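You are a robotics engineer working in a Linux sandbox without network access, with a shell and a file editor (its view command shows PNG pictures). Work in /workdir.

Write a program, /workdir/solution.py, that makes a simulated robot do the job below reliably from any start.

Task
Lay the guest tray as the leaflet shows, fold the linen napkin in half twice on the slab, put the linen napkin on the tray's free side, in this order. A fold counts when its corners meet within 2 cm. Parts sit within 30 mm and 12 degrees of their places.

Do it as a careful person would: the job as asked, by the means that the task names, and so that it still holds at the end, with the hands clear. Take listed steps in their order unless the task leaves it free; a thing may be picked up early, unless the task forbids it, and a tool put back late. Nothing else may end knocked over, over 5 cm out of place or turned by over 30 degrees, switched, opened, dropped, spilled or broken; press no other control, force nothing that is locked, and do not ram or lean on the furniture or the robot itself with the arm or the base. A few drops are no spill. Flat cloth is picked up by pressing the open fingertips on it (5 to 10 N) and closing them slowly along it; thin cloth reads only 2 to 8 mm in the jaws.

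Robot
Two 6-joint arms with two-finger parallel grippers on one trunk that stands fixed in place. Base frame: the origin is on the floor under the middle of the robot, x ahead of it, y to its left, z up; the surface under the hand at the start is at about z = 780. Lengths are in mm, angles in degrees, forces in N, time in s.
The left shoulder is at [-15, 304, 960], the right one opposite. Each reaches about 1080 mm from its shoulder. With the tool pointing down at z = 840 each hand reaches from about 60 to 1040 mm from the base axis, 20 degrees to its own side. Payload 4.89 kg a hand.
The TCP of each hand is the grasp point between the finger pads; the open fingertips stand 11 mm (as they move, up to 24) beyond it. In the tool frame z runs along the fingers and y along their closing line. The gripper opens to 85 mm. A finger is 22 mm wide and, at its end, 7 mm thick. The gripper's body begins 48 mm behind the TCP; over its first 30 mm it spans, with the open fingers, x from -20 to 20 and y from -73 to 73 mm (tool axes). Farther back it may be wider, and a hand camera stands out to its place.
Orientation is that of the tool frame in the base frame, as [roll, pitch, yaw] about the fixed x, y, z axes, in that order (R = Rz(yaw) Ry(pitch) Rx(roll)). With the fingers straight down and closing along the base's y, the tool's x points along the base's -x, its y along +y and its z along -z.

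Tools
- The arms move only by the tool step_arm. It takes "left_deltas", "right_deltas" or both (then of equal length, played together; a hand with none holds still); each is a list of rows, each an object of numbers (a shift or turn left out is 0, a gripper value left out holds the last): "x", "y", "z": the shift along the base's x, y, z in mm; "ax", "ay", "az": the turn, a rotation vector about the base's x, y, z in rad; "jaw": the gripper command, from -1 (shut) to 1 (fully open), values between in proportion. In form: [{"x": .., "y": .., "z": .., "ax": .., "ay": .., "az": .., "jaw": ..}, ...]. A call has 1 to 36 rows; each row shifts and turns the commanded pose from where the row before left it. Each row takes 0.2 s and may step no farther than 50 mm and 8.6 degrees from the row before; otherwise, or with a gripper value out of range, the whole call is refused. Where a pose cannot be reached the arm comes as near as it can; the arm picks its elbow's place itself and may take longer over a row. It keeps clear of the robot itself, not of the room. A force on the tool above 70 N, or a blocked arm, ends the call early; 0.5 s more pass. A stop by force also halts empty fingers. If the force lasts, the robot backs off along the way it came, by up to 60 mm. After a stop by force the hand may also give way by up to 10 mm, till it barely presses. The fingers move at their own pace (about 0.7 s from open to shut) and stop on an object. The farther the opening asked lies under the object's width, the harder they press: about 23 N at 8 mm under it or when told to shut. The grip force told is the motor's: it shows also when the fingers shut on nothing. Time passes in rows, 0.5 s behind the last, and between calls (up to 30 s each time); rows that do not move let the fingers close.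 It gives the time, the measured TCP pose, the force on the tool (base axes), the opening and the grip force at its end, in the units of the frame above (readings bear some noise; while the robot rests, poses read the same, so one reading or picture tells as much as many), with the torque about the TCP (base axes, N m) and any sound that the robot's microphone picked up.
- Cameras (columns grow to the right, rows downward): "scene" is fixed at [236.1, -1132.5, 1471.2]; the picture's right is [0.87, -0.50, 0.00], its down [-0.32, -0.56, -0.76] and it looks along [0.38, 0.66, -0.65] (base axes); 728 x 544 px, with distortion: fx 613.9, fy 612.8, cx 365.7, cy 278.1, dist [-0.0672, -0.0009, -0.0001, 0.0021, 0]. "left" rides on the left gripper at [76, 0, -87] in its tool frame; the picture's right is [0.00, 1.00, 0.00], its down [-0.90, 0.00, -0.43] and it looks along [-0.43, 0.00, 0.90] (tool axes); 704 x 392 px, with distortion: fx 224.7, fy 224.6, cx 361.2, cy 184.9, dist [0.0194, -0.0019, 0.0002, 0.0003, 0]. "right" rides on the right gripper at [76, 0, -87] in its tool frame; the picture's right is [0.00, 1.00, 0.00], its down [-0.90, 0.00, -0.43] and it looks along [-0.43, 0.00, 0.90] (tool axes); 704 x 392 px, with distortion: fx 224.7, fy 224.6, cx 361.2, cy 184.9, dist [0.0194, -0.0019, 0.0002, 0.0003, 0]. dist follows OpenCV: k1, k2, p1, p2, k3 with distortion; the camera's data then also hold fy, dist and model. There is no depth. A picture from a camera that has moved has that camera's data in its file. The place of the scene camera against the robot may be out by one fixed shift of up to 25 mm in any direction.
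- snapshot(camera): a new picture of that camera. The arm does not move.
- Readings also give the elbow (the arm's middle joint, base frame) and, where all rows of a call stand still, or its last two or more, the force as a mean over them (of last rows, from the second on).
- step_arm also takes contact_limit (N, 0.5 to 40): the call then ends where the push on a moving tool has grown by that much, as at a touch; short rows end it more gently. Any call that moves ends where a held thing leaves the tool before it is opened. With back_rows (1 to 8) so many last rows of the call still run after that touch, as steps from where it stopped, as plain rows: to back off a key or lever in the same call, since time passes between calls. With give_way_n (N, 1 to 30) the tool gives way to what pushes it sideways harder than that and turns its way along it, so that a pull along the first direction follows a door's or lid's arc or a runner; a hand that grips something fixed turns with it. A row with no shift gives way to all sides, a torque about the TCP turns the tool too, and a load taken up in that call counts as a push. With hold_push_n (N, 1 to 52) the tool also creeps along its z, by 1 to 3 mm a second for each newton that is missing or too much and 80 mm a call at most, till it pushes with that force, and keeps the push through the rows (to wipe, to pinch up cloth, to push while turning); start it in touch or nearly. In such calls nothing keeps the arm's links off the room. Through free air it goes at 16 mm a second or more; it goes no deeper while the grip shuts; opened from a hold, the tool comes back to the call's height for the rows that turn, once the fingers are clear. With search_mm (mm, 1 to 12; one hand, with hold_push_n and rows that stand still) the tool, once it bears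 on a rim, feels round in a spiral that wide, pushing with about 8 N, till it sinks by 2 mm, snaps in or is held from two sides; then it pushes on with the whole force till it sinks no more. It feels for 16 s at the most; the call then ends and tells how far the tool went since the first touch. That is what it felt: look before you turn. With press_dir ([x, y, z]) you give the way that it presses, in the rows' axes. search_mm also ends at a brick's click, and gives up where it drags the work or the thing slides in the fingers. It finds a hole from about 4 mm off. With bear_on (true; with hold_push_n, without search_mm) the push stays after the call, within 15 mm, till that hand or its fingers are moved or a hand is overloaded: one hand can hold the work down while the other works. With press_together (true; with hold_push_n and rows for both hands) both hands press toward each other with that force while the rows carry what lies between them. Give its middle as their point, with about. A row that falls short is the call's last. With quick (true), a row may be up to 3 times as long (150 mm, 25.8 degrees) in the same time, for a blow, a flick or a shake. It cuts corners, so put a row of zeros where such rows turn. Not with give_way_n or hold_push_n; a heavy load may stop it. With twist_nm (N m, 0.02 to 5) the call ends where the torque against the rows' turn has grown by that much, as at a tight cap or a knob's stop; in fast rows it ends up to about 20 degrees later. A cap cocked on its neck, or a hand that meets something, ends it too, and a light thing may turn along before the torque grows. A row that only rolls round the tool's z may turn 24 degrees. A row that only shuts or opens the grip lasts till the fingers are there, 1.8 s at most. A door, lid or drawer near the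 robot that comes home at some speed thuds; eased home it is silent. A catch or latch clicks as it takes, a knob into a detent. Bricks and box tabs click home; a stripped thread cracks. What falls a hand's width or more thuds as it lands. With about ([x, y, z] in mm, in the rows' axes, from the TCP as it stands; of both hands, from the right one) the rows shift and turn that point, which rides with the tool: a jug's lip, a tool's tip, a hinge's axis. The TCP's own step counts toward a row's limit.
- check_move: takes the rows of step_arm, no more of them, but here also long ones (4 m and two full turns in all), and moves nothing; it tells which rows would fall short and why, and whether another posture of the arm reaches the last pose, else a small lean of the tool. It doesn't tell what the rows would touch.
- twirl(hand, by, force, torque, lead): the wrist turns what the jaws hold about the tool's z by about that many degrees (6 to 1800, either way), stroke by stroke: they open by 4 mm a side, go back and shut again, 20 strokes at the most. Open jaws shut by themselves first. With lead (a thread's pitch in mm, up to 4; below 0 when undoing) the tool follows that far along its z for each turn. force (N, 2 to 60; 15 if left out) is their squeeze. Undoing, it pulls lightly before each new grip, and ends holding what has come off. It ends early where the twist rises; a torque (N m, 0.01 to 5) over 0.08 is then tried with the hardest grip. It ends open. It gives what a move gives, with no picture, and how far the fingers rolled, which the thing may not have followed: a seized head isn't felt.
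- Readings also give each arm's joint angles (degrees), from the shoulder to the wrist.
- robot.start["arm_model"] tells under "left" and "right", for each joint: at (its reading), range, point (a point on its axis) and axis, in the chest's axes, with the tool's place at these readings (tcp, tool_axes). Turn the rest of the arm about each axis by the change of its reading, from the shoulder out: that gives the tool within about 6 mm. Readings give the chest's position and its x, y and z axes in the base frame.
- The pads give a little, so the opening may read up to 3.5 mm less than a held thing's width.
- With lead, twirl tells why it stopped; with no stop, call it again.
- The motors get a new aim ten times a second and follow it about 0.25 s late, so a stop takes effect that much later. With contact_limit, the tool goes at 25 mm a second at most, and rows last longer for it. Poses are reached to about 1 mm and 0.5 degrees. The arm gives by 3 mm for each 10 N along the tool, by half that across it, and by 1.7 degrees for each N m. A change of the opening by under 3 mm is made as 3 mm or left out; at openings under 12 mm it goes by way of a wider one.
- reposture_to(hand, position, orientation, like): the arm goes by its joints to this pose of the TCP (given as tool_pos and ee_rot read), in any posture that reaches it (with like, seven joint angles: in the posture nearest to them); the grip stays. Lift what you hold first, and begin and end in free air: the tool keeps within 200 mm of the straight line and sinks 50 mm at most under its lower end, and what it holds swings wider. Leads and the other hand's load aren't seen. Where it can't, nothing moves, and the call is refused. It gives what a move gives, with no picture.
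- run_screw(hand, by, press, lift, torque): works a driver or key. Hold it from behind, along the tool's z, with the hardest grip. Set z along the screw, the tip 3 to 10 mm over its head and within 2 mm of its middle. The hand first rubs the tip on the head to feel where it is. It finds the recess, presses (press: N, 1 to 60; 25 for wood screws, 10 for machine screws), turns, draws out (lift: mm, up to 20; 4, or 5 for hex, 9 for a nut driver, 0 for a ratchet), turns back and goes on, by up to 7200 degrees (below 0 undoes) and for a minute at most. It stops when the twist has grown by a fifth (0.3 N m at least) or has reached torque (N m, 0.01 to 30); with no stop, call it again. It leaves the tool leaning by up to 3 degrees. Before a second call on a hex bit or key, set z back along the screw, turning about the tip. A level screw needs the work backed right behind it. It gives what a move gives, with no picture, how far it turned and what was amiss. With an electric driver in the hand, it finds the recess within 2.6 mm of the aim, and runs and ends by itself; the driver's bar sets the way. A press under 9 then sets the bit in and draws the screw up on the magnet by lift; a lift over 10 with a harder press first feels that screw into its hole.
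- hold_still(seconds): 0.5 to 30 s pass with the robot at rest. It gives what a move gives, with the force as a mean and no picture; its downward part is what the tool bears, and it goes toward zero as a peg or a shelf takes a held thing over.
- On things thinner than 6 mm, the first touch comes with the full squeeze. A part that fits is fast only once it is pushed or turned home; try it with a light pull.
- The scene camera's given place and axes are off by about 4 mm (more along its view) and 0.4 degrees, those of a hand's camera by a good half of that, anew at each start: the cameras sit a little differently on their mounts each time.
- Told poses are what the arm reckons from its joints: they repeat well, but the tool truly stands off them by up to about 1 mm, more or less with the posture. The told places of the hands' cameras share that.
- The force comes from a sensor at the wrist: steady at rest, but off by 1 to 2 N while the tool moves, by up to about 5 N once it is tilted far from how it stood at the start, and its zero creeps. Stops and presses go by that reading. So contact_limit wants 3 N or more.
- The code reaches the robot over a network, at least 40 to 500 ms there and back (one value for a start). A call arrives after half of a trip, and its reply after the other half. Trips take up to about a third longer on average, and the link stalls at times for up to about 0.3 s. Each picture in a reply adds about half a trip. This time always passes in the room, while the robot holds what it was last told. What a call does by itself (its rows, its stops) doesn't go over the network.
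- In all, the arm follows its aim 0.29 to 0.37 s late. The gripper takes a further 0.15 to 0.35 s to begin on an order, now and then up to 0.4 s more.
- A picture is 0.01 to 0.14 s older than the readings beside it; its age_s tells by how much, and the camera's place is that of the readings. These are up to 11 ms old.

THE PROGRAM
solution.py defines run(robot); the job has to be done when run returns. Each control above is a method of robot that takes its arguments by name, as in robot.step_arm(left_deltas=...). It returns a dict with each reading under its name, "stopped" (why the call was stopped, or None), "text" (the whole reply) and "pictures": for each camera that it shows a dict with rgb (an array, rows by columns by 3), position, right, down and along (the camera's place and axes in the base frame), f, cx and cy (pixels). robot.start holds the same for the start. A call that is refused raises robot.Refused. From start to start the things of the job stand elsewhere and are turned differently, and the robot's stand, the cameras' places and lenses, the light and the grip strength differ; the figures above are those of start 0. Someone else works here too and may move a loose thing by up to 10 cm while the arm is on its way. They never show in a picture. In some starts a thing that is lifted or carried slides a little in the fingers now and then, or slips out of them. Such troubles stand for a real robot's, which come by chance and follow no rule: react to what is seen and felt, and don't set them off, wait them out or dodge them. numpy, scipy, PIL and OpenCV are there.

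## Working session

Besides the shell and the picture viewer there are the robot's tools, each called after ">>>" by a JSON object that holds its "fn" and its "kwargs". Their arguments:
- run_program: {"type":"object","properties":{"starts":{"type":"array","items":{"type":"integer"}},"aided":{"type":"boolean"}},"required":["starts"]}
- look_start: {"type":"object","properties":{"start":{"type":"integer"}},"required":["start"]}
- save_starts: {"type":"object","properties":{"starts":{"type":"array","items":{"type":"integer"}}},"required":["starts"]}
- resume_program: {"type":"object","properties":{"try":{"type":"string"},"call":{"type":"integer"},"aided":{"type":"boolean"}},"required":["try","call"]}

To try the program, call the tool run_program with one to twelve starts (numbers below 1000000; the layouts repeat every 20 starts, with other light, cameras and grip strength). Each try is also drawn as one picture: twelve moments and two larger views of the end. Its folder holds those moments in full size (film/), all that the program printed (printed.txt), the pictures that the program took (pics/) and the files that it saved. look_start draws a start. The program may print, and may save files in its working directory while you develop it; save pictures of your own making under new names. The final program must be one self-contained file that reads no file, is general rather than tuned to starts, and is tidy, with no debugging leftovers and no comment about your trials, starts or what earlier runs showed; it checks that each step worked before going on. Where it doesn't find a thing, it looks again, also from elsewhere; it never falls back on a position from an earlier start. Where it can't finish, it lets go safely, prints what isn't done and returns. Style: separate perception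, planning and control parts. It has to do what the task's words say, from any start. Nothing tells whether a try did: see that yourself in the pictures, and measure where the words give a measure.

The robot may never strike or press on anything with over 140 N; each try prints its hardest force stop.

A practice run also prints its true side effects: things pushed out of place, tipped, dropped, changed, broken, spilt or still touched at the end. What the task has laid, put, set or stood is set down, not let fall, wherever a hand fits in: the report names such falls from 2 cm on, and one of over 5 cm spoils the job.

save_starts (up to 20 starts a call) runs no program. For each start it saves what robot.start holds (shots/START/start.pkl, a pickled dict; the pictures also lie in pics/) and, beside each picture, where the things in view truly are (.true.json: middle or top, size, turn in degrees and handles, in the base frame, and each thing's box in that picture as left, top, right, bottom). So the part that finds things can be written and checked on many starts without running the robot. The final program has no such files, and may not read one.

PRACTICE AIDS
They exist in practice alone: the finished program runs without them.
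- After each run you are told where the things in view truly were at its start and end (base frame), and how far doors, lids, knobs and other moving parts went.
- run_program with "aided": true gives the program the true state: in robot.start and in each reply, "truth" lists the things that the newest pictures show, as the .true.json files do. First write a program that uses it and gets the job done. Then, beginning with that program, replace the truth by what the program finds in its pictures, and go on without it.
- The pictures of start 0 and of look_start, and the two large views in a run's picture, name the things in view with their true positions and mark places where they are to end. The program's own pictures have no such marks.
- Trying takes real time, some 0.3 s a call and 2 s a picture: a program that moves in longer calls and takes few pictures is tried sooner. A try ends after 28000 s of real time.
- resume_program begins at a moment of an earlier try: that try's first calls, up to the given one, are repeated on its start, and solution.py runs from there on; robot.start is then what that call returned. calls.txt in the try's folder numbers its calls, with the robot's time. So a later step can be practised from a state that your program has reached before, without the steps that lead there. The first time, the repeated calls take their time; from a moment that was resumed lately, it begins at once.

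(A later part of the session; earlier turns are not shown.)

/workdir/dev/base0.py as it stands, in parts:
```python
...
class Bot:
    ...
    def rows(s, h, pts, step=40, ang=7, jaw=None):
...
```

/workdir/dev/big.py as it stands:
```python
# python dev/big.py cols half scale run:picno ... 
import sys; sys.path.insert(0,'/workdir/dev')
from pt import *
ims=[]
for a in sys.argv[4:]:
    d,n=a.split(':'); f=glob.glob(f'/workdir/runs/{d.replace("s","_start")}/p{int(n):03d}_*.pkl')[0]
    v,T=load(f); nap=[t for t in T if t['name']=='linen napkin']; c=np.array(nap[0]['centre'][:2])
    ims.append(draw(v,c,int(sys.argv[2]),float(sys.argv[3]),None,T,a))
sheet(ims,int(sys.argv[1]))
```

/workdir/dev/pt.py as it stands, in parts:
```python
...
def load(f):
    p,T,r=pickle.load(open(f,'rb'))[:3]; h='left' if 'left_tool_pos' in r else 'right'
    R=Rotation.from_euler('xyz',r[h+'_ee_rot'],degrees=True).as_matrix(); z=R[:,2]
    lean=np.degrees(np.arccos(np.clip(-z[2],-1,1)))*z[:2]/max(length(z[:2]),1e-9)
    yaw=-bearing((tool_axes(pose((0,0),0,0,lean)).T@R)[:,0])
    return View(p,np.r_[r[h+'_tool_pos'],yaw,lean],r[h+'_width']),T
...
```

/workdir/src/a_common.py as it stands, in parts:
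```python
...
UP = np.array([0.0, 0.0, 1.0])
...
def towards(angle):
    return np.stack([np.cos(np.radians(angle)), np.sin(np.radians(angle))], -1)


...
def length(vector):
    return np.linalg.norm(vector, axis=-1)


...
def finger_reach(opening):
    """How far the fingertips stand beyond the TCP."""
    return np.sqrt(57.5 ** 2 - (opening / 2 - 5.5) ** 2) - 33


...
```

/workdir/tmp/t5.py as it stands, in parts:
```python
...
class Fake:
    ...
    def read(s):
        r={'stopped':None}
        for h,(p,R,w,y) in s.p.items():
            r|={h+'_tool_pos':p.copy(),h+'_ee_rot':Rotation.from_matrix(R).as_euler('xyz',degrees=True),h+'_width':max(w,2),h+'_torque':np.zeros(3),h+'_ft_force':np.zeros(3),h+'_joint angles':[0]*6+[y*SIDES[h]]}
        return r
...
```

```bash
cd /workdir && ls runs/047_start60/ | tail -22 && cat dev/pt.py && python - <<'EOF'
import pickle,glob
for s in (60,62,64,67,70):
  for f in sorted(glob.glob(f'/workdir/runs/047_start{s}/p*_fold*.pkl'))+sorted(glob.glob(f'/workdir/runs/047_start{s}/p*close_fold*.pkl')):
    p,T,r=pickle.load(open(f,'rb')); n=[t for t in T if t['name']=='linen napkin']
    if n: print(f[-34:],{k:v for k,v in n[0].items() if k in('size','top','centre','lies_open')})
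EOF
```

```text
p010_right_carry_saucer.pkl
p011_right_saucer.pkl
p012_right_.pkl
p013_left_spread.pkl
p014_left_spread.pkl
p015_left_spread.pkl
p016_left_spread.pkl
p017_left_iron.pkl
p018_left_fold_once.pkl
p019_left_fold_once.pkl
p020_left_fold_once.pkl
p021_left_fold_once.pkl
p022_left_fold_once.pkl
p023_left_fold_again.pkl
p024_left_fold_again.pkl
p025_left_fold_again.pkl
p026_left_close_fold_again.pkl
p027_right_serve.pkl
p028_right_close_serve.pkl
pics
printed.txt
solution.py
import pickle,glob,time,sys
exec(open('/workdir/src/a_common.py').read()+open('/workdir/src/b_perception.py').read()+open('/workdir/src/c_cloth_view.py').read())
np.set_printoptions(precision=1,suppress=True,linewidth=220)
NAME={'tray':'guest tray','cup':'teacup','creamer':'creamer','saucer':'tea saucer','tea cake':'wrapped tea cake','rice cake':'wrapped rice cake','leaflet':'leaflet'}
def load(f):
    p,T,r=pickle.load(open(f,'rb'))[:3]; h='left' if 'left_tool_pos' in r else 'right'
    R=Rotation.from_euler('xyz',r[h+'_ee_rot'],degrees=True).as_matrix(); z=R[:,2]
    lean=np.degrees(np.arccos(np.clip(-z[2],-1,1)))*z[:2]/max(length(z[:2]),1e-9)
    yaw=-bearing((tool_axes(pose((0,0),0,0,lean)).T@R)[:,0])
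    return View(p,np.r_[r[h+'_tool_pos'],yaw,lean],r[h+'_width']),T
def truth(T,kind):
    out=[]
    for t in T:
        if t['name']!=NAME[kind]: continue
        c=np.array(t['centre'][:2]); y=t['yaw']
        if kind=='cup': c=c-13.5*towards(y)
        if kind=='creamer': y-=90
        if kind=='leaflet': c=c-96*towards(y+90)
        out.append(Thing(kind,c,y,t['foot_top_z'][0]))
    return out
def err(f,ts):
    if not ts: return f'{f.xy} ? s{f.score:.2f}'
    t=min(ts,key=lambda t:length(t.xy-f.xy)); a=wrap(f.turn-t.turn,360 if f.kind in('cup','creamer') else 180)
    return f'({f.xy[0]-t.xy[0]:.0f},{f.xy[1]-t.xy[1]:.0f}|{a:.0f})s{f.score:.2f}'
def draw(v,c,H,sc,sil=None,T=None,text='',marks=()):
    g=np.arange(-H,H,sc); X=at_height(c+np.stack(np.meshgrid(-g,-g,indexing='ij'),-1),782.)
    im=np.ascontiguousarray(cv2.remap(v.picture['rgb'],v.pixels(X),None,cv2.INTER_CUBIC)[:,:,::-1])
    px=lambda p:(int((c[1]+H-p[1])/sc),int((c[0]+H-p[0])/sc))
    if sil is not None:
        for p in sil.border[::3]: cv2.circle(im,px(p),0,(255,80,0))
        for t in sil.tips(): cv2.line(im,px(t.xy),px(t.xy+12*towards(t.inward)),(0,255,255))
    for t in T or []:
        for i,k in enumerate(t.get('own_corners',[]) if t['name']=='linen napkin' else []):
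            cv2.circle(im,px(k),3,(0,0,255),1); cv2.putText(im,f'{i}:{int(k[2]-780)}',px(k),0,0.35,(255,0,255))
    for m in marks: cv2.drawMarker(im,px(m),(255,255,255),cv2.MARKER_CROSS,8)
    cv2.putText(im,text,(3,12),0,0.4,(0,255,255)); return im
def sheet(ims,cols,f='/workdir/tmp/a.png'):
    while len(ims)%cols: ims.append(ims[0]*0)
    cv2.imwrite(f,np.vstack([np.hstack(ims[i:i+cols]) for i in range(0,len(ims),cols)]))
47_start60/p018_left_fold_once.pkl {'centre': [627.0, 83.0, 782.0], 'lies_open': 0.98}
47_start60/p019_left_fold_once.pkl {'centre': [627.0, 83.0, 782.0], 'lies_open': 0.98}
47_start60/p020_left_fold_once.pkl {'centre': [627.0, 83.0, 782.0], 'lies_open': 0.98}
47_start60/p021_left_fold_once.pkl {'centre': [627.0, 83.0, 782.0], 'lies_open': 0.98}
47_start60/p022_left_fold_once.pkl {'centre': [652.0, 60.0, 783.0], 'lies_open': 0.49}
7_start60/p023_left_fold_again.pkl {'centre': [652.0, 60.0, 783.0], 'lies_open': 0.49}
7_start60/p024_left_fold_again.pkl {'centre': [652.0, 60.0, 783.0], 'lies_open': 0.49}
7_start60/p025_left_fold_again.pkl {'centre': [659.0, 59.0, 784.0], 'lies_open': 0.27}
t60/p026_left_close_fold_again.pkl {'centre': [659.0, 59.0, 784.0], 'lies_open': 0.27}
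t60/p026_left_close_fold_again.pkl {'centre': [659.0, 59.0, 784.0], 'lies_open': 0.27}
47_start62/p015_left_fold_once.pkl {'centre': [560.0, 101.0, 781.0], 'lies_open': 0.99}
47_start62/p016_left_fold_once.pkl {'centre': [560.0, 101.0, 781.0], 'lies_open': 0.99}
47_start62/p017_left_fold_once.pkl {'centre': [598.0, 115.0, 782.0], 'lies_open': 0.5}
7_start62/p018_left_fold_again.pkl {'centre': [598.0, 115.0, 782.0], 'lies_open': 0.5}
7_start62/p019_left_fold_again.pkl {'centre': [598.0, 115.0, 782.0], 'lies_open': 0.5}
7_start62/p020_left_fold_again.pkl {'centre': [574.0, 114.0, 786.0], 'lies_open': 0.23}
t62/p021_left_close_fold_again.pkl {'centre': [574.0, 114.0, 786.0], 'lies_open': 0.23}
t62/p021_left_close_fold_again.pkl {'centre': [574.0, 114.0, 786.0], 'lies_open': 0.23}
47_start64/p017_left_fold_once.pkl {'centre': [646.0, 135.0, 781.0], 'lies_open': 0.99}
47_start64/p018_left_fold_once.pkl {'centre': [646.0, 135.0, 781.0], 'lies_open': 0.99}
47_start64/p019_left_fold_once.pkl {'centre': [687.0, 150.0, 782.0], 'lies_open': 0.5}
7_start64/p020_left_fold_again.pkl {'centre': [687.0, 150.0, 782.0], 'lies_open': 0.5}
7_start64/p021_left_fold_again.pkl {'centre': [687.0, 150.0, 782.0], 'lies_open': 0.5}
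7_start64/p022_left_fold_again.pkl {'centre': [667.0, 145.0, 785.0], 'lies_open': 0.25}
t64/p023_left_close_fold_again.pkl {'centre': [667.0, 145.0, 785.0], 'lies_open': 0.25}
t64/p023_left_close_fold_again.pkl {'centre': [667.0, 145.0, 785.0], 'lies_open': 0.25}
47_start67/p021_left_fold_once.pkl {'centre': [621.0, 173.0, 781.0], 'lies_open': 0.97}
47_start67/p022_left_fold_once.pkl {'centre': [621.0, 173.0, 781.0], 'lies_open': 0.97}
47_start67/p023_left_fold_once.pkl {'centre': [638.0, 198.0, 782.0], 'lies_open': 0.49}
7_start67/p024_left_fold_again.pkl {'centre': [638.0, 198.0, 782.0], 'lies_open': 0.49}
7_start67/p025_left_fold_again.pkl {'centre': [638.0, 198.0, 782.0], 'lies_open': 0.49}
7_start67/p026_left_fold_again.pkl {'centre': [614.0, 195.0, 784.0], 'lies_open': 0.27}
t67/p027_left_close_fold_again.pkl {'centre': [614.0, 195.0, 784.0], 'lies_open': 0.27}
t67/p027_left_close_fold_again.pkl {'centre': [614.0, 195.0, 784.0], 'lies_open': 0.27}
47_start70/p019_left_fold_once.pkl {'centre': [572.0, 67.0, 782.0], 'lies_open': 0.97}
47_start70/p020_left_fold_once.pkl {'centre': [572.0, 67.0, 782.0], 'lies_open': 0.97}
47_start70/p021_left_fold_once.pkl {'centre': [572.0, 67.0, 782.0], 'lies_open': 0.97}
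47_start70/p022_left_fold_once.pkl {'centre': [572.0, 67.0, 782.0], 'lies_open': 0.97}
47_start70/p023_left_fold_once.pkl {'centre': [607.0, 73.0, 782.0], 'lies_open': 0.51}
7_start70/p024_left_fold_again.pkl {'centre': [607.0, 73.0, 782.0], 'lies_open': 0.51}
7_start70/p025_left_fold_again.pkl {'centre': [607.0, 73.0, 782.0], 'lies_open': 0.51}
7_start70/p026_left_fold_again.pkl {'centre': [612.0, 72.0, 786.0], 'lies_open': 0.37}
```

```bash
cd /workdir && cat runs/047_start60/log.txt | cut -c1-210 | sed -n '/DRAPE/,$p' | head -90
```

```text
[94] DRAPE spread {'right': [586.0, -752.0, 25.0]} tail -65 end [529.4 144.8] head 125 hang 345 room [20.  19.2]
[101]       push 5 [(40.0, 6.9)]
[106]       push 9 [(1.9, 6.8)]
[108]   pinch [1.9] [[561, -821, 781], [520, -915, 781], [527, -820, 831], [580, -735, 781]]
[125]   laid True [1.9] [[582, 10, 781], [695, -97, 782], [657, -15, 806], [525, 153, 785]]
[129]       push 5 [(1.9, 8.4)]
[132]       push 11 [(50.8, 8.3)]
[134]   free [[583, 8, 781], [688, -98, 781], [647, -10, 812], [492, 197, 781]]
[140]   seen 13 area 0.52 True rect [576.4  28.6] 90.7 [237.9 142.9] gaps [-20.8  26.1 -24.3  45.7] [[583, 8, 781], [688, -98, 781], [647, -10, 812], [492, 197, 781]]
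[140] DRAPE spread {'right': [659.0, -85.0, 63.0], 'left': [643.0, 29.0, -73.0]} tail 186 end [744.7  59.8] head 0 hang 238 room [ 1.1 -1.4]
[140]   transit room 1 {'right': array([658.6, -85. , 872.6,  63.2,   0. ,   0. ]), 'left': array([643.1,  29.3, 872.6, -73.3,   0. ,   0. ])}
[150]       push 5 [(40.5, 7.8), (41.3, 8.9)]
[160]       push 9 [(6.8, 8.3), (5.7, 7.9)]
[162]   pinch [2.4, 6.5] [[588, 3, 781], [670, -88, 781], [642, -4, 799], [498, 190, 781]]
[171]     guarded False [[-3.9, 107.5, 0.7], [3.5, -107.0, -0.0]] [2.4, 2.4]
[178]   laid True [2.4, 2.4] [[547, 8, 781], [756, -3, 792], [745, 85, 819], [573, 251, 782]]
[182]       push 5 [(2.4, 8.0), (2.4, 5.6)]
[185]       push 11 [(50.5, 4.2), (50.8, 8.7)]
[187]     off 4.8 True {'right': [0.0, -0.2, -4.8, -0.1, 0.2, -0.2], 'left': [-0.4, 0.2, -2.4, -0.0, -0.2, -0.0]}
[187]   free [[552, -10, 781], [779, -20, 781], [758, 82, 801], [577, 253, 782]]
[192]   seen 14 area 0.68 True rect [668.   99.2] 82.7 [238.  214.1] gaps [-5.3  5.5  4.  42.4] [[552, -10, 781], [779, -20, 781], [758, 82, 801], [577, 253, 782]]
[192] DRAPE spread {'right': [575.0, 10.0, -51.0], 'left': [596.0, 227.0, 38.0]} tail 354 end [536.7  59.8] head 180 hang 238 room [12.  10.3]
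[202]       push 5 [(40.0, 7.8), (40.8, 7.3)]
[210]       push 9 [(1.9, 6.8), (0.8, 6.5)]
[211]   pinch [0.8, 1.9] [[571, 19, 780], [779, -20, 781], [750, 84, 799], [588, 223, 780]]
[223]   laid False [0.3, 1.9] [[523, -48, 801], [776, -34, 781], [756, 229, 788], [529, 162, 792]]
[227]   free [[519, -58, 782], [776, -34, 781], [757, 229, 788], [504, 189, 781]]
[234]   seen 16 area 0.92 True rect [633.2  80.5] 5.4 [266.6 266.1] gaps [ 0.4 22.4  7.7  9.2] [[519, -58, 782], [776, -34, 781], [757, 229, 788], [504, 189, 781]]
[234]   stroke [487.9 200.4] 52 0
[244]       push 5 [(0.0, 8.4)]
[250]       push 14 [(70.5, 5.7)]
[253]   stroke [513.  -64.5] 52 0
[261]       push 5 [(0.0, 9.7)]
[265]       push 14 [(70.7, 6.6)]
[267]     off 3.1 True {'right': [-1.2, -0.0, -2.8, 0.1, -0.1, -0.1]}
[267]   stroke [778.4 -39.4] 52 0
[275]       push 5 [(0.0, 7.7)]
[279]       push 14 [(71.3, 5.9)]
[282]     off 3.3 True {'right': [-0.4, -0.8, -3.2, -0.1, 0.0, -0.0]}
[287]   seen 17 area 0.97 True rect [624.6  81.5] 96.4 [271.8 269.8] gaps [ 1.5  0.2 -1.5  1.6] [[507, -69, 783], [780, -38, 783], [747, 231, 789], [478, 200, 788]]
[287] DONE iron True [[507, -69, 783], [780, -38, 783], [747, 231, 789], [478, 200, 788]]
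[287] DONE spread None [[507, -69, 783], [780, -38, 783], [747, 231, 789], [478, 200, 788]]
[294]   seen 19 area 0.98 True rect [627.2  81.3] 96.4 [271.7 270.8] gaps [ 2.7  1.4 -0.3  1.1] [[507, -69, 783], [780, -38, 783], [747, 231, 789], [478, 200, 788]]
[304]   seen 21 area 0.97 True rect [624.3  84.1] 96.4 [271.9 270.8] gaps [2.8 1.5 0.1 2.5] [[507, -69, 783], [780, -38, 783], [747, 231, 789], [478, 200, 788]]
[304] DRAPE fold_once {'left': [613.0, 200.0, -84.0], 'right': [639.0, -34.0, -84.0]} tail 186 end [709.9  59.8] head 0 hang 116 room [12.  9.]
[314]       push 5 [(40.8, 9.2), (40.5, 8.3)]
[322]       push 9 [(1.9, 8.8), (5.7, 9.3)]
[324]   pinch [1.9, 1.9] [[522, -69, 784], [764, -41, 783], [732, 230, 788], [494, 201, 787]]
[334]   laid True [1.9, 1.9] [[586, -78, 782], [587, -76, 781], [594, 199, 781], [588, 195, 790]]
[338]   free [[586, -78, 783], [587, -76, 781], [593, 198, 781], [587, 195, 788]]
[344]   seen 22 area 0.51 True rect [652.1  58. ] 89.4 [275.9 139.2] gaps [3.8 5.2 2.6 1.8] [[586, -78, 783], [587, -76, 781], [593, 198, 781], [587, 195, 788]]
[344] DONE fold_once True [[586, -78, 783], [587, -76, 781], [593, 198, 781], [587, 195, 788]]
[348]   seen 23 area 0.50 True rect [652.9  58.8] 89.3 [274.7 137.6] gaps [3.  4.  2.6 0.7] [[586, -78, 783], [587, -76, 781], [593, 198, 781], [587, 195, 788]]
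[355]   seen 24 area 0.50 True rect [651.1  59.4] 89.4 [275.7 137.7] gaps [3.  5.3 3.4 1.2] [[586, -78, 783], [587, -76, 781], [593, 198, 781], [587, 195, 788]]
[355] DRAPE fold_again {'left': [605.0, 61.0, -1.0], 'right': [699.0, 60.0, 179.0]} tail 89 end [624.4  59.8] head 180 hang 95 room [12. -7.]
[368]       push 5 [(83.2, 8.8), (82.9, 8.7)]
[372]       push 15 [(46.4, 1.2), (44.0, 3.7)]
[372] STOPPED stopped in row 9 (left hand): the held thing left the tool; the commanded pose is now the measured one
[374]   pinch [2.7, 3.5] [[598, -49, 783], [600, -50, 781], [595, 167, 781], [586, 152, 790]]
[384]   laid True [2.7, 2.7] [[721, 118, 781], [734, 104, 782], [734, 115, 781], [718, 125, 792]]
[388]   free [[721, 121, 781], [735, 106, 782], [735, 118, 781], [718, 127, 792]]
[393]   seen 25 area 0.26 True rect [656.8  56.3] 86.1 [142.  141.6] gaps [3.6 6.  6.2 5.9] [[721, 121, 781], [735, 106, 782], [735, 118, 781], [718, 127, 792]]
[397] DONE fold_again True [[721, 121, 781], [735, 106, 782], [735, 118, 781], [718, 127, 792]]
[397] DRAPE serve {'right': [676.0, 73.0, -49.0]} tail -139 end [ 563.1 -297.9] head 46 hang 88 room [20. 19.]
[407]       push 5 [(84.0, 9.5)]
[417]       push 15 [(6.5, 8.1)]
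[418]   pinch [5.9] [[693, 95, 781], [706, 84, 781], [705, 94, 781], [692, 99, 791]]
[430]   laid True [3.5] [[548, -312, 783], [581, -289, 783], [590, -276, 784], [578, -268, 790]]
[432]       push 5 [(3.5, 5.8)]
[436]       push 17 [(85.6, 8.4)]
[438]   free [[523, -335, 784], [599, -270, 784], [610, -252, 784], [596, -243, 792]]
[441]   seen 27 area 0.25 True rect [ 550.2 -313.2] 93.6 [139.6 138. ] gaps [ 2.2  8.4  2.9 16. ] [[523, -335, 784], [599, -270, 784], [610, -252, 784], [596, -243, 792]]
[444] DONE serve True [[523, -335, 784], [599, -270, 784], [610, -252, 784], [596, -243, 792]]
[448] END cpu 8
```

```bash
cd /workdir && cat > tmp/f2.py <<'EOF'
import sys,pickle,glob; sys.path.insert(0,'/workdir/dev')
exec(open('/workdir/src/a_common.py').read()); np.set_printoptions(precision=0,suppress=True,linewidth=220)
tag='fold_again'
for b in sys.argv[1:]:
  for f in sorted(glob.glob(f'/workdir/runs/{b}_start*/events.pkl')):
    ev=pickle.load(open(f,'rb')); on=False; rows=[]; pre=None
    for e in ev:
        if e[1]=='DRAPE':
            if on: break
            on=e[3]==tag
            if on: D=e[4]
        elif on and e[1]==tag and e[3] and set(e[2])==set(D['grips']):
            tips=np.array([np.array(p)+Rotation.from_euler('xyz',r,degrees=True).as_matrix()[:,2]*finger_reach(w) for p,r,w in e[2].values()])
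            rows.append((tips,[w for _,_,w in e[2].values()],np.array(e[3],float)))
    if not rows: continue
    first=rows[0][2]; tips=rows[0][0]; m=tips.mean(0)
    k=int(np.argmin(length(tips[:,:2]-first[:,:2].mean(0))))   # open-side hand
    a=(first[:,:2]-m[:2])@towards(D['tail'])
    order=sorted(range(4),key=lambda i:(a[i]>0,first[i,2]))
    print(f.split('/')[3],'open hand',list(D['grips'])[k],'force',D['force'],'z0',first[order,2]-781)
    for tips,w,C in rows[2:]:
        n=tips[k]-tips[1-k]; n[2]=0; n/=length(n); t=np.cross(UP,n)
        if t[:2]@towards(D['tail'])<0 and tips[0,2]<850 and length(tips.mean(0)-m)<90: t=-t
        r=C[order]-tips[k]
        print('    z',round(tips[k,2]-780),'w open/crease',w[k],w[1-k],'along',r@t,'out',r@n,'down',-r[:,2])
        if tips[k,2]>890: break
EOF
python tmp/f2.py 046 047
```

```text
046_start60 open hand right force 9 z0 [0. 1. 0. 0.]
    z 3 w open/crease 83.7 83.7 along [-148. -143.  129.  128.] out [14. 12. 11. 11.] down [2. 0. 2. 2.]
    z 3 w open/crease 5.7 7.3 along [-119. -109.   91.   89.] out [10.  8. 15. 15.] down [2. 0. 1. 2.]
    z 4 w open/crease 5.1 7.3 along [-118. -109.   91.   90.] out [10.  9. 15. 15.] down [3. 1. 3. 3.]
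    z 57 w open/crease 3.2 5.9 along [-91. -82.  65.  64.] out [10.  8. 13. 13.] down [56. 55. 56. 56.]
    z 135 w open/crease 3.2 5.7 along [-2. -3.  6.  4.] out [5. 8. 6. 7.] down [127. 111.  94.  98.]
046_start62 open hand left force 9 z0 [5. 6. 0. 7.]
    z 3 w open/crease 60.9 60.9 along [-142. -140.  129.  126.] out [ 9. 16. 12. 14.] down [-3. -5.  2. -5.]
    z 3 w open/crease 8.4 8.0 along [-118. -116.  105.   99.] out [ 9. 14. 14. 16.] down [-4. -4.  2. -4.]
    z 3 w open/crease 8.4 8.0 along [-119. -116.  105.   98.] out [ 9. 14. 14. 16.] down [-3. -4.  2. -4.]
    z 58 w open/crease 8.4 7.6 along [-103. -100.   86.   78.] out [ 6. 12. 17. 19.] down [52. 52. 57. 51.]
    z 135 w open/crease 2.3 2.3 along [66. 21. -8. -8.] out [-69.   9. -71.  17.] down [126. 116. 134. 102.]
046_start64 open hand right force 9 z0 [0. 3. 0. 0.]
    z 3 w open/crease 71.6 71.3 along [-147. -139.  127.  129.] out [14. 13. 14. 12.] down [ 2. -1.  2.  2.]
    z 3 w open/crease 6.1 6.1 along [-116. -108.   95.   96.] out [15. 13. 14. 13.] down [ 2. -1.  2.  2.]
    z 4 w open/crease 5.5 5.5 along [-116. -108.   95.   96.] out [15. 13. 15. 13.] down [ 3. -0.  3.  3.]
    z 58 w open/crease 3.2 2.3 along [-94. -84.  66.  68.] out [22. 19. 14. 13.] down [57. 55. 57. 57.]
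    z 135 w open/crease 3.2 2.3 along [ -3. -17.   4.   3.] out [12. 19. 11. 11.] down [127. 108.  94.  98.]
046_start65 open hand left force 9 z0 [2. 3. 3. 7.]
    z 3 w open/crease 71.3 71.3 along [-143. -146.  130.  128.] out [ 8.  7. 13. 14.] down [ 0. -1. -1. -5.]
    z 3 w open/crease 6.8 6.8 along [-112. -115.  100.   98.] out [12. 11. 12. 13.] down [-1. -2. -1. -6.]
    z 4 w open/crease 2.9 6.8 along [-107. -110.  101.   96.] out [15. 14. 10. 12.] down [-0. -1. -0. -4.]
    z 58 w open/crease 2.9 3.6 along [-86. -89.  72.  68.] out [11. 10.  7. 11.] down [56. 56. 57. 53.]
    z 134 w open/crease 2.9 3.6 along [ 10.   2. -22. -11.] out [  7.   9. -17.  -0.] down [109. 114. 105.  94.]
046_start66 open hand left force 9 z0 [1. 1. 0. 2.]
    z 3 w open/crease 60.8 60.8 along [-142. -142.  135.  127.] out [18. 13. 11. 12.] down [ 1.  1.  2. -0.]
    z 3 w open/crease 6.4 7.2 along [-100. -117.  107.   99.] out [27. 15. 18. 17.] down [ 2. -1.  2. -0.]
    z 3 w open/crease 6.4 7.2 along [-100. -117.  107.   99.] out [28. 17. 18. 17.] down [ 2. -1.  2.  0.]
    z 56 w open/crease 2.8 2.4 along [ -87. -101.   74.   66.] out [33. 18. 20. 18.] down [55. 53. 55. 53.]
    z 135 w open/crease 2.8 2.4 along [ 4. 24.  6.  1.] out [32.  4. 12. 10.] down [115. 133. 113.  99.]
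046_start67 open hand right force 9 z0 [0. 4. 0. 0.]
    z 3 w open/crease 71.4 71.1 along [-149. -141.  132.  126.] out [ 4. 13. 11.  9.] down [ 2. -2.  2.  2.]
    z 3 w open/crease 3.0 2.3 along [-120. -109.   95.   95.] out [ 2. 10.  9.  7.] down [-1. -2.  2.  2.]
    z 3 w open/crease 3.0 2.3 along [-119. -108.   96.   96.] out [2. 9. 8. 6.] down [-1. -2.  2.  2.]
    z 59 w open/crease 3.0 2.3 along [-92. -81.  69.  70.] out [2. 9. 7. 5.] down [58. 56. 58. 58.]
    z 134 w open/crease 3.0 2.3 along [-10. -15.  11.   1.] out [-10.   7.   4.  -1.] down [123. 106.  93.  98.]
046_start69 open hand left force 9 z0 [0. 5. 0. 2.]
    z 4 w open/crease 61.2 61.2 along [-144. -146.  132.  128.] out [ 8. 12.  7. 10.] down [ 3. -2.  3.  1.]
    z 4 w open/crease 3.6 6.0 along [-115. -104.  103.   96.] out [13. 24. 13. 13.] down [ 2. -1.  3.  1.]
    z 4 w open/crease 3.6 5.6 along [-115. -103.  103.   97.] out [13. 24. 14. 14.] down [2. 0. 3. 1.]
    z 57 w open/crease 3.2 2.7 along [-96. -85.  75.  65.] out [12. 25. 19. 19.] down [56. 55. 56. 54.]
    z 135 w open/crease 3.2 2.7 along [15.  2.  3. -9.] out [-6. 25.  5. 17.] down [134. 112. 113.  93.]
046_start70 open hand left force 9 z0 [0. 0. 0. 1.]
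    z 4 w open/crease 82.1 82.1 along [-140. -141.  129.  127.] out [11. 10.  9.  9.] down [3. 3. 3. 2.]
    z 4 w open/crease 6.7 4.3 along [-104. -106.   93.   90.] out [10.  8. 10.  9.] down [3. 3. 3. 2.]
    z 4 w open/crease 6.4 4.1 along [-104. -105.   93.   91.] out [11.  9. 10.  8.] down [3. 3. 3. 2.]
    z 57 w open/crease 4.3 4.1 along [-81. -83.  55.  53.] out [20. 19. 14. 11.] down [56. 56. 56. 55.]
    z 135 w open/crease 4.3 4.1 along [12. 11. 14.  5.] out [19. 19.  3.  6.] down [105. 106.  93.  86.]
047_start60 open hand left force 9 z0 [0. 2. 0. 7.]
    z 3 w open/crease 83.2 82.9 along [-135. -137.  138.  135.] out [19. 20. 14. 20.] down [ 2.  1.  2. -5.]
    z 3 w open/crease 46.4 44.0 along [-119. -119.  123.  117.] out [19. 21. 14. 17.] down [ 2.  0.  2. -7.]
    z 5 w open/crease 2.7 3.5 along [-110. -109.  107.   92.] out [ 9. 11. 14. 23.] down [ 4.  2.  4. -5.]
    z 59 w open/crease 2.7 2.4 along [-80. -80.  78.  63.] out [ 6.  8. 14. 22.] down [58. 58. 58. 49.]
    z 135 w open/crease 2.7 2.4 along [  6.  12.  -3. -12.] out [ 1. 10. 12. 24.] down [111. 104. 112.  86.]
047_start62 open hand right force 6 z0 [0. 2. 0. 1.]
    z 3 w open/crease 82.7 82.7 along [-140. -138.  136.  132.] out [12. 13. 15. 16.] down [2. 0. 2. 1.]
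    z 4 w open/crease 3.6 3.6 along [-108.  -99.   96.   91.] out [10. 12. 15. 16.] down [3. 1. 3. 2.]
    z 4 w open/crease 3.6 3.6 along [-108.  -99.   96.   91.] out [10. 12. 15. 16.] down [3. 1. 3. 2.]
    z 59 w open/crease 3.6 3.6 along [-90. -81.  65.  60.] out [-1.  2. 13. 13.] down [58. 57. 58. 58.]
    z 135 w open/crease 3.1 3.6 along [-14. -22.  -1.   5.] out [-1.  9. 13. 15.] down [112.  94.  99.  92.]
047_start64 open hand right force 9 z0 [0. 4. 0. 5.]
    z 1 w open/crease 83.2 82.9 along [-136. -139.  138.  131.] out [14. 15. 14. 17.] down [-0. -4. -0. -5.]
    z 1 w open/crease 3.2 4.3 along [-103. -100.  106.   92.] out [12. 16. 11. 17.] down [-0. -6. -0. -3.]
    z 1 w open/crease 3.2 4.3 along [-103. -100.  106.   92.] out [13. 16. 11. 17.] down [-0. -6. -0. -3.]
    z 57 w open/crease 3.2 4.1 along [-81. -82.  84.  70.] out [16. 17.  6. 12.] down [56. 53. 56. 53.]
    z 134 w open/crease 3.2 4.1 along [ -7. -14.  17.  13.] out [16. 17. 11. 17.] down [101. 102. 105.  81.]
047_start66 open hand right force 13 z0 [0. 4. 0. 4.]
    z 2 w open/crease 83.6 83.2 along [-143. -137.  127.  124.] out [12. 13. 16. -0.] down [ 1. -3.  1. -3.]
    z 3 w open/crease 7.2 3.2 along [-106.  -99.   92.   86.] out [ 9.  8. 17.  3.] down [ 2. -2.  1. -2.]
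    z 3 w open/crease 6.8 3.2 along [-105.  -98.   92.   86.] out [10.  9. 17.  3.] down [ 2. -2.  1. -2.]
    z 55 w open/crease 3.6 3.2 along [-74. -66.  63.  58.] out [ 8.  9. 15.  1.] down [54. 51. 54. 50.]
    z 136 w open/crease 3.6 3.2 along [15. -7. 27. 23.] out [ 6. 10. 20.  1.] down [111.  96.  79.  82.]
047_start67 open hand right force 9 z0 [0. 6. 0. 0.]
    z 2 w open/crease 83.6 83.6 along [-141. -133.  135.  134.] out [22. 22. 23. 20.] down [ 1. -5.  1.  1.]
    z 2 w open/crease 7.6 5.7 along [-112.  -95.   98.   98.] out [19. 20. 22. 19.] down [ 1. -3.  1.  1.]
    z 2 w open/crease 7.2 5.3 along [-112.  -96.   99.   98.] out [19. 20. 22. 19.] down [ 1. -3.  1.  1.]
    z 57 w open/crease 2.7 2.3 along [-96. -80.  62.  64.] out [ 8. 10. 30. 27.] down [56. 51. 56. 57.]
    z 135 w open/crease 2.7 2.3 along [  3. -15.  16.   5.] out [ 6. 12. 34. 25.] down [126. 104.  77.  88.]
047_start68 open hand right force 13 z0 [0. 2. 0. 2.]
    z 4 w open/crease 84.0 83.5 along [-137. -135.  138.  135.] out [19. 20. 18. 19.] down [3. 1. 3. 1.]
    z 4 w open/crease 3.6 88.1 along [-95. -95.  93.  88.] out [20. 21. 23. 23.] down [3. 2. 3. 1.]
    z 4 w open/crease 3.1 88.1 along [-95. -95.  93.  87.] out [21. 22. 24. 23.] down [3. 2. 3. 1.]
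    z 4 w open/crease 30.5 88.1 along [-107. -107.   96.   95.] out [15. 16. 25. 23.] down [3. 2. 3. 1.]
    z 54 w open/crease 30.5 34.3 along [-107. -107.   99.   96.] out [10. 11. 17. 14.] down [53. 52. 53. 52.]
    z 320 w open/crease 85.2 85.2 along [95. 96. 16. 14.] out [-577. -578. -766. -763.] down [319. 318. 319. 318.]
047_start69 open hand left force 9 z0 [0. 0. 0. 4.]
    z 4 w open/crease 84.0 84.0 along [ -88. -137.  137.  132.] out [-34.  13.  10.  16.] down [ 3.  3.  3. -1.]
    z 4 w open/crease 46.1 38.4 along [ -72. -119.  118.  113.] out [-33.  13.  12.  15.] down [ 3.  3.  3. -1.]
    z 5 w open/crease 10.0 2.7 along [ -62. -101.  101.   96.] out [-33.  20.  14.  16.] down [ 4.  4.  4. -0.]
    z 60 w open/crease 10.0 2.7 along [-45. -87.  72.  69.] out [-45.  11.   9.  12.] down [59. 59. 59. 57.]
    z 135 w open/crease 10.4 2.7 along [-10.  21.  -4.  -8.] out [-24.  13.   3.   9.] down [ 94. 108. 103.  95.]
047_start70 open hand right force 13 z0 [0. 0. 0. 2.]
    z 4 w open/crease 83.5 82.4 along [-138. -137.  134.  131.] out [11. 13.  9. 13.] down [3. 3. 3. 1.]
    z 4 w open/crease 6.1 81.2 along [-102. -101.   97.   94.] out [ 4.  3. -1.  3.] down [3. 2. 3. 1.]
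    z 4 w open/crease 2.9 80.0 along [-96. -95.  97.  93.] out [11. 10.  1.  6.] down [3. 2. 3. 0.]
    z 4 w open/crease 29.9 73.7 along [-104. -103.  107.  102.] out [ 4.  3. -8. -3.] down [3. 2. 3. 0.]
    z 57 w open/crease 29.9 30.7 along [-107. -106.  106.  101.] out [ -6.  -7. -13.  -7.] down [56. 55. 56. 54.]
    z 321 w open/crease 85.3 84.7 along [-93. -92. -19. -26.] out [-723. -722. -523. -526.] down [320. 319. 320. 318.]
```

```bash
cd /workdir && python dev/big.py 3 100 0.4 047s60:26 047s62:21 047s64:23 047s67:27 047s60:28 047s64:25
```

```text
(no output)
```

View /workdir/tmp/a.png

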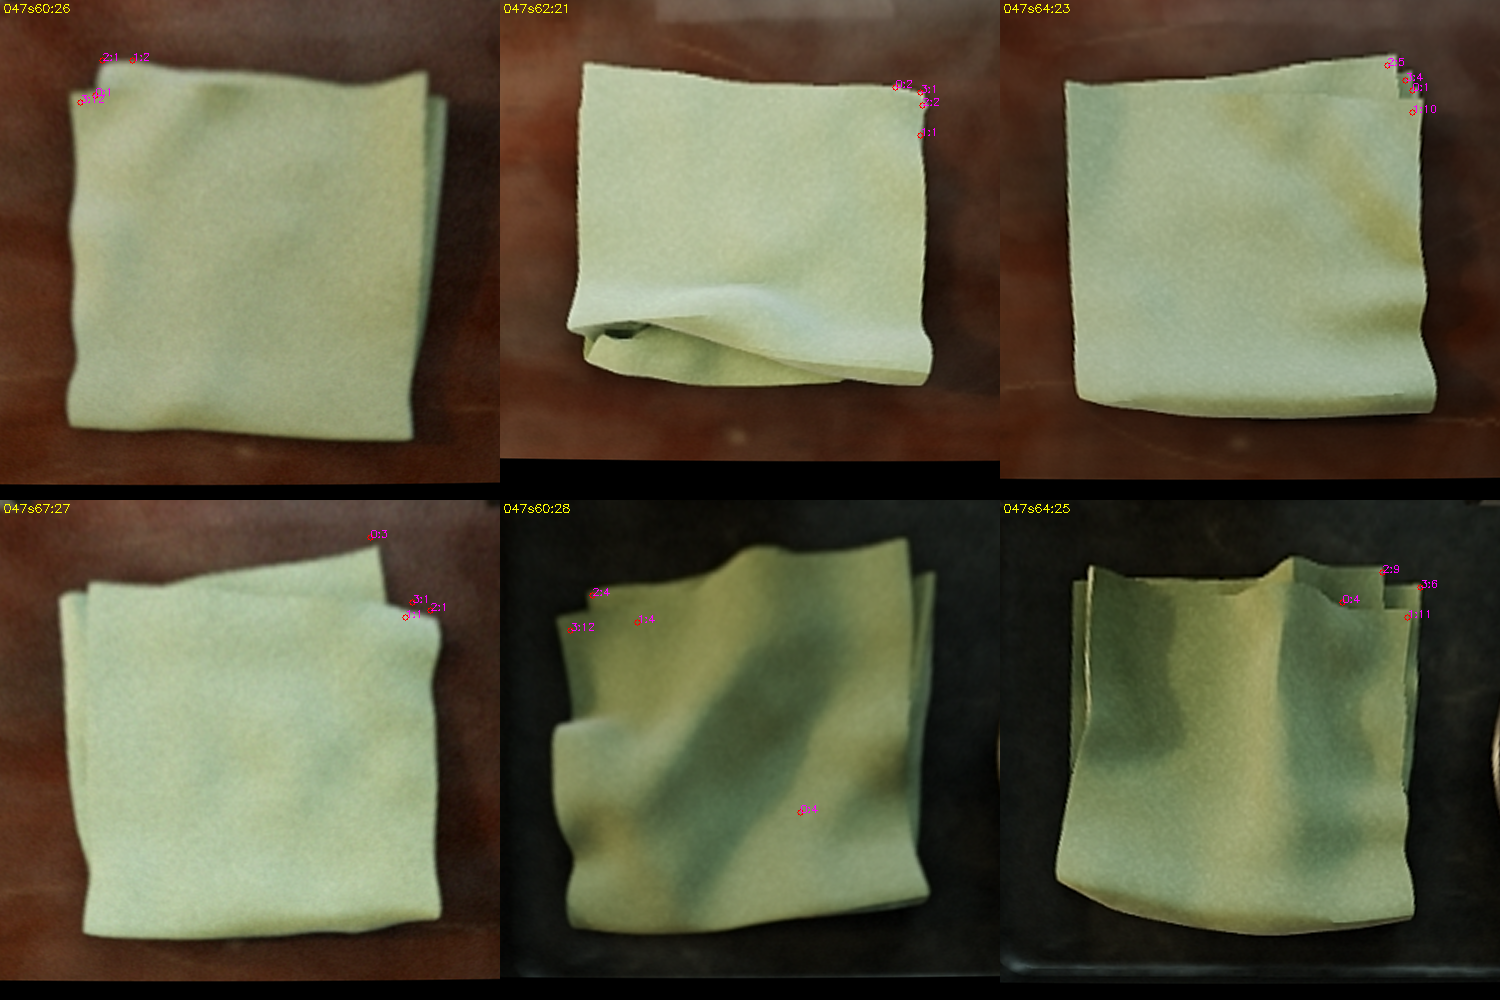

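```bash
cd /workdir && grep -n -A4 "def tip_grip" runs/043_start40/solution.py runs/044_start40/solution.py | head -30; grep -h -E "pinch|laid|free|DRAPE" runs/043_start4[0-3]/log.txt | cut -c1-170 | head -50; cat dev/tk.py
```

```text
runs/043_start40/solution.py:748:def tip_grip(tip, partner=None):
runs/043_start40/solution.py-749-    """Where and how a tip of the cloth is pinched."""
runs/043_start40/solution.py-750-    if STYLE == "edge" and partner is not None:
runs/043_start40/solution.py-751-        along = bearing(partner.xy - tip.xy)
runs/043_start40/solution.py-752-        return (*(tip.xy + 45 * towards(along) + 15 * towards(along + 90 * np.sign(wrap(tip.inward - along)))), along + 90)
--
runs/044_start40/solution.py:750:def tip_grip(tip):
runs/044_start40/solution.py-751-    """Where a tip of the cloth is pinched, and the yaw that closes the jaws along it."""
runs/044_start40/solution.py-752-    return (*(tip.xy + INSET * towards(tip.inward)), tip.inward + 90)
runs/044_start40/solution.py-753-
runs/044_start40/solution.py-754-
[219] DRAPE spread {'right': [580.0, -739.0, 27.0]} tail -63 end [503.4 146.1] head 125 hang 345 room [20.  19.3]
[230]   pinch [2.0] [[562, -821, 781], [519, -916, 781], [531, -830, 836], [577, -740, 782]]
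[246]   laid True [2.0] [[533, 10, 781], [706, -114, 781], [682, 9, 813], [501, 146, 787]]
[249]   free [[532, 10, 781], [706, -114, 781], [678, 8, 813], [492, 157, 788]]
[254] DRAPE spread {'right': [691.0, -103.0, 61.0], 'left': [495.0, 139.0, 54.0]} tail 221 end [695.9  61.1] head 0 hang 185 room [12.   8.7]
[270]   pinch [2.0, 2.0] [[528, 11, 781], [698, -92, 782], [679, 24, 793], [502, 148, 790]]
[285]   laid True [2.0, 2.0] [[532, 63, 782], [702, -105, 786], [626, 77, 781], [714, 234, 794]]
[288]   free [[530, 64, 783], [711, -112, 781], [626, 77, 782], [713, 244, 790]]
[293] DRAPE spread {'right': [548.0, 64.0, 90.0], 'left': [710.0, 231.0, -4.0]} tail 315 end [483.4  61.1] head 180 hang 240 room [12.   8.9]
[309]   pinch [1.7, 2.4] [[549, 69, 790], [719, -99, 781], [626, 84, 781], [712, 230, 792]]
[323]   laid True [1.7, 2.4] [[480, -47, 797], [735, -52, 781], [721, 207, 781], [482, 174, 798]]
[326]   free [[475, -60, 799], [735, -52, 781], [721, 207, 781], [467, 186, 789]]
[341] DRAPE fold_once {'left': [589.0, 184.0, 3.0], 'right': [603.0, -45.0, 3.0]} tail 183 end [659.4  61.1] head 0 hang 112 room [12.  11.8]
[360]   pinch [2.0, 2.0] [[476, -74, 785], [732, -50, 781], [715, 215, 781], [468, 184, 789]]
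[366]   laid True [2.0, 2.0] [[532, -78, 784], [612, -42, 781], [653, 199, 783], [536, 183, 790]]
[370]   free [[531, -78, 784], [613, -42, 781], [657, 196, 784], [536, 183, 789]]
[385] DRAPE fold_again {'right': [681.0, 61.0, 1.0]} tail 91 end [603.4 -58.9] head -90 hang 160 room [20. 20.]
[405]   pinch [2.4] [[556, -74, 784], [632, -27, 781], [662, 175, 786], [561, 174, 789]]
[414]   laid True [2.4] [[580, 70, 781], [566, 64, 797], [632, 60, 789], [564, 106, 787]]
[417]   free [[580, 70, 781], [565, 65, 796], [633, 62, 789], [564, 107, 787]]
[421] DRAPE serve {'left': [580.0, -80.0, 2.0]} tail 92 end [ 611.3 -379.7] head -45 hang 194 room [12.  10.5]
[438]   pinch [4.1] [[585, 60, 781], [561, 44, 794], [633, 46, 790], [563, 87, 787]]
[447]   laid True [2.4] [[503, -307, 784], [502, -319, 797], [560, -253, 791], [471, -289, 790]]
[451]   free [[496, -299, 784], [493, -313, 795], [550, -245, 790], [461, -284, 790]]
[253] DRAPE spread {'right': [388.0, -550.0, 87.0]} tail -93 end [445.  283.3] head 125 hang 345 room [20.  17.3]
[268]   pinch [1.7] [[354, -608, 781], [284, -698, 781], [418, -726, 781], [386, -507, 791]]
[285]   laid True [1.7] [[569, 124, 781], [539, 35, 783], [551, 148, 787], [420, 299, 782]]
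[292]   free [[569, 126, 781], [538, 36, 783], [550, 154, 789], [432, 310, 781]]
[298] DRAPE spread {'right': [512.0, 58.0, -81.0], 'left': [464.0, 279.0, -39.0]} tail 377 end [452.5 198.3] head 180 hang 185 room [20.  17.4]
[315]   pinch [1.7, 2.0] [[569, 127, 781], [527, 35, 781], [548, 154, 783], [436, 308, 788]]
[331]   laid True [1.7, 2.0] [[617, 212, 781], [450, 23, 784], [591, 198, 782], [450, 362, 785]]
[338]   free [[617, 218, 781], [436, 29, 782], [592, 201, 782], [456, 369, 781]]
[344] DRAPE spread {'left': [574.0, 218.0, -1.0], 'right': [446.0, 70.0, 74.0]} tail 136 end [665.  198.3] head 0 hang 240 room [20.  17.3]
[360]   pinch [2.0, 2.0] [[600, 237, 788], [433, 36, 788], [590, 218, 781], [455, 369, 781]]
[375]   laid True [2.0, 2.0] [[671, 330, 795], [691, 71, 788], [677, 309, 780], [462, 290, 782]]
[382]   free [[691, 323, 781], [707, 67, 786], [701, 292, 781], [463, 288, 781]]
[388] DRAPE spread {'left': [505.0, 295.0, 5.0], 'right': [682.0, 99.0, -54.0]} tail 47 end [452.5 198.3] head 180 hang 185 room [20.  17.5]
[410]   pinch [7.2, 2.0] [[691, 326, 781], [707, 85, 793], [706, 295, 781], [477, 284, 795]]
[418]   laid False [0.0, 2.0] [[659, 79, 788], [449, 47, 791], [608, 61, 781], [549, 215, 811]]
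[422]   free [[661, 77, 783], [447, 46, 781], [608, 58, 781], [549, 215, 811]]
[428] DRAPE spread {'right': [636.0, 107.0, 130.0], 'left': [446.0, 90.0, 75.0]} tail 96 end [452.5 198.3] head 180 hang 185 room [16.4  9.8]
[449]   pinch [2.0, 6.4] [[644, 72, 781], [432, 53, 785], [604, 68, 781], [547, 215, 809]]
[486]   laid True [2.0, 2.0] [[421, 112, 789], [454, 324, 786], [417, 138, 783], [614, 101, 816]]
[493]   free [[407, 91, 781], [457, 325, 781], [406, 142, 781], [621, 110, 815]]
[498] DRAPE spread {'left': [469.0, 287.0, -46.0]} tail -46 end [445.  283.3] head 125 hang 345 room [20.  18.9]
[516]   pinch [2.9] [[405, 94, 781], [471, 321, 781], [401, 155, 781], [614, 113, 816]]
[530]   laid True [2.9] [[533, 174, 781], [450, 315, 781], [471, 218, 788], [621, 78, 781]]
[539]   free [[533, 173, 781], [434, 317, 781], [470, 217, 788], [621, 78, 781]]
[542] DRAPE spread {'right': [591.0, 108.0, -43.0], 'left': [434.0, 276.0, -68.0]} tail 221 end [637.5 198.3] head 0 hang 185 room [20.  16.8]
[563]   pinch [1.7, 2.9] [[528, 175, 781], [428, 314, 789], [469, 217, 788], [618, 82, 786]]
# python dev/tk.py batch: held corner (outward, along ridge, up) from the fingertips, through each two-hand spread
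import sys,pickle,glob,re
exec(open('/workdir/src/a_common.py').read()); np.set_printoptions(precision=0,suppress=True,linewidth=220)
for f in sorted(glob.glob(f'/workdir/runs/{sys.argv[1]}_start*/events.pkl')):
    ev=pickle.load(open(f,'rb')); var=' '.join(re.findall(r": '?([\w.-]+)",open(f.replace('events.pkl','log.txt')).readline())[:2])
    idx=[i for i,e in enumerate(ev) if e[1]=='DRAPE']+[len(ev)]
    for a,b in zip(idx,idx[1:]):
        D=ev[a][4]
        if ev[a][3]!='spread' or len(D['grips'])<2: continue
        es=[e for e in ev[a+1:b] if e[1]=='spread' and e[3] and len(e[2])==2]
        for h,g in D['grips'].items():
            def tip(e):
                p,r,w=e[2][h]; R=Rotation.from_euler('xyz',r,degrees=True).as_matrix(); return np.array(p)+R[:,2]*finger_reach(w),R,w
            sh=[i for i,e in enumerate(es) if tip(e)[2]<9]
            op=[i for i,e in enumerate(es) if tip(e)[2]>30 and tip(e)[0][2]<790]
            if not sh or not op or max(tip(es[i])[0][2] for i in sh)<1000: continue
            t,R,w=tip(es[op[0]]); C=np.array(es[op[0]][3]); k=length(C-t).argmin(); sg=np.sign((C[k]-t)@R[:,1])
            if length(C[k]-t)>45: continue
            top=max(i for i in sh if tip(es[i])[0][2]>1000); out=[]
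            for name,i in (('before',op[0]),('pinch',sh[1]),('hang',top),('laid',sh[-2]),('down',sh[-1]),('open',sh[-1]+1)):
                if i>=len(es): continue
                t,R,w=tip(es[i]); d=np.array(es[i][3])[k]-t
                out.append(f'{name} {sg*d@R[:,1]:.0f},{d@R[:,0]:.0f},{d[2]:.0f}')
            C=np.array(es[min(sh[-1]+2,len(es)-1)][3]); print(f.split('/')[3][9:],var,h[0],' | '.join(out),'| diag',round(length(C[k]-C[(k+2)%4])))
```

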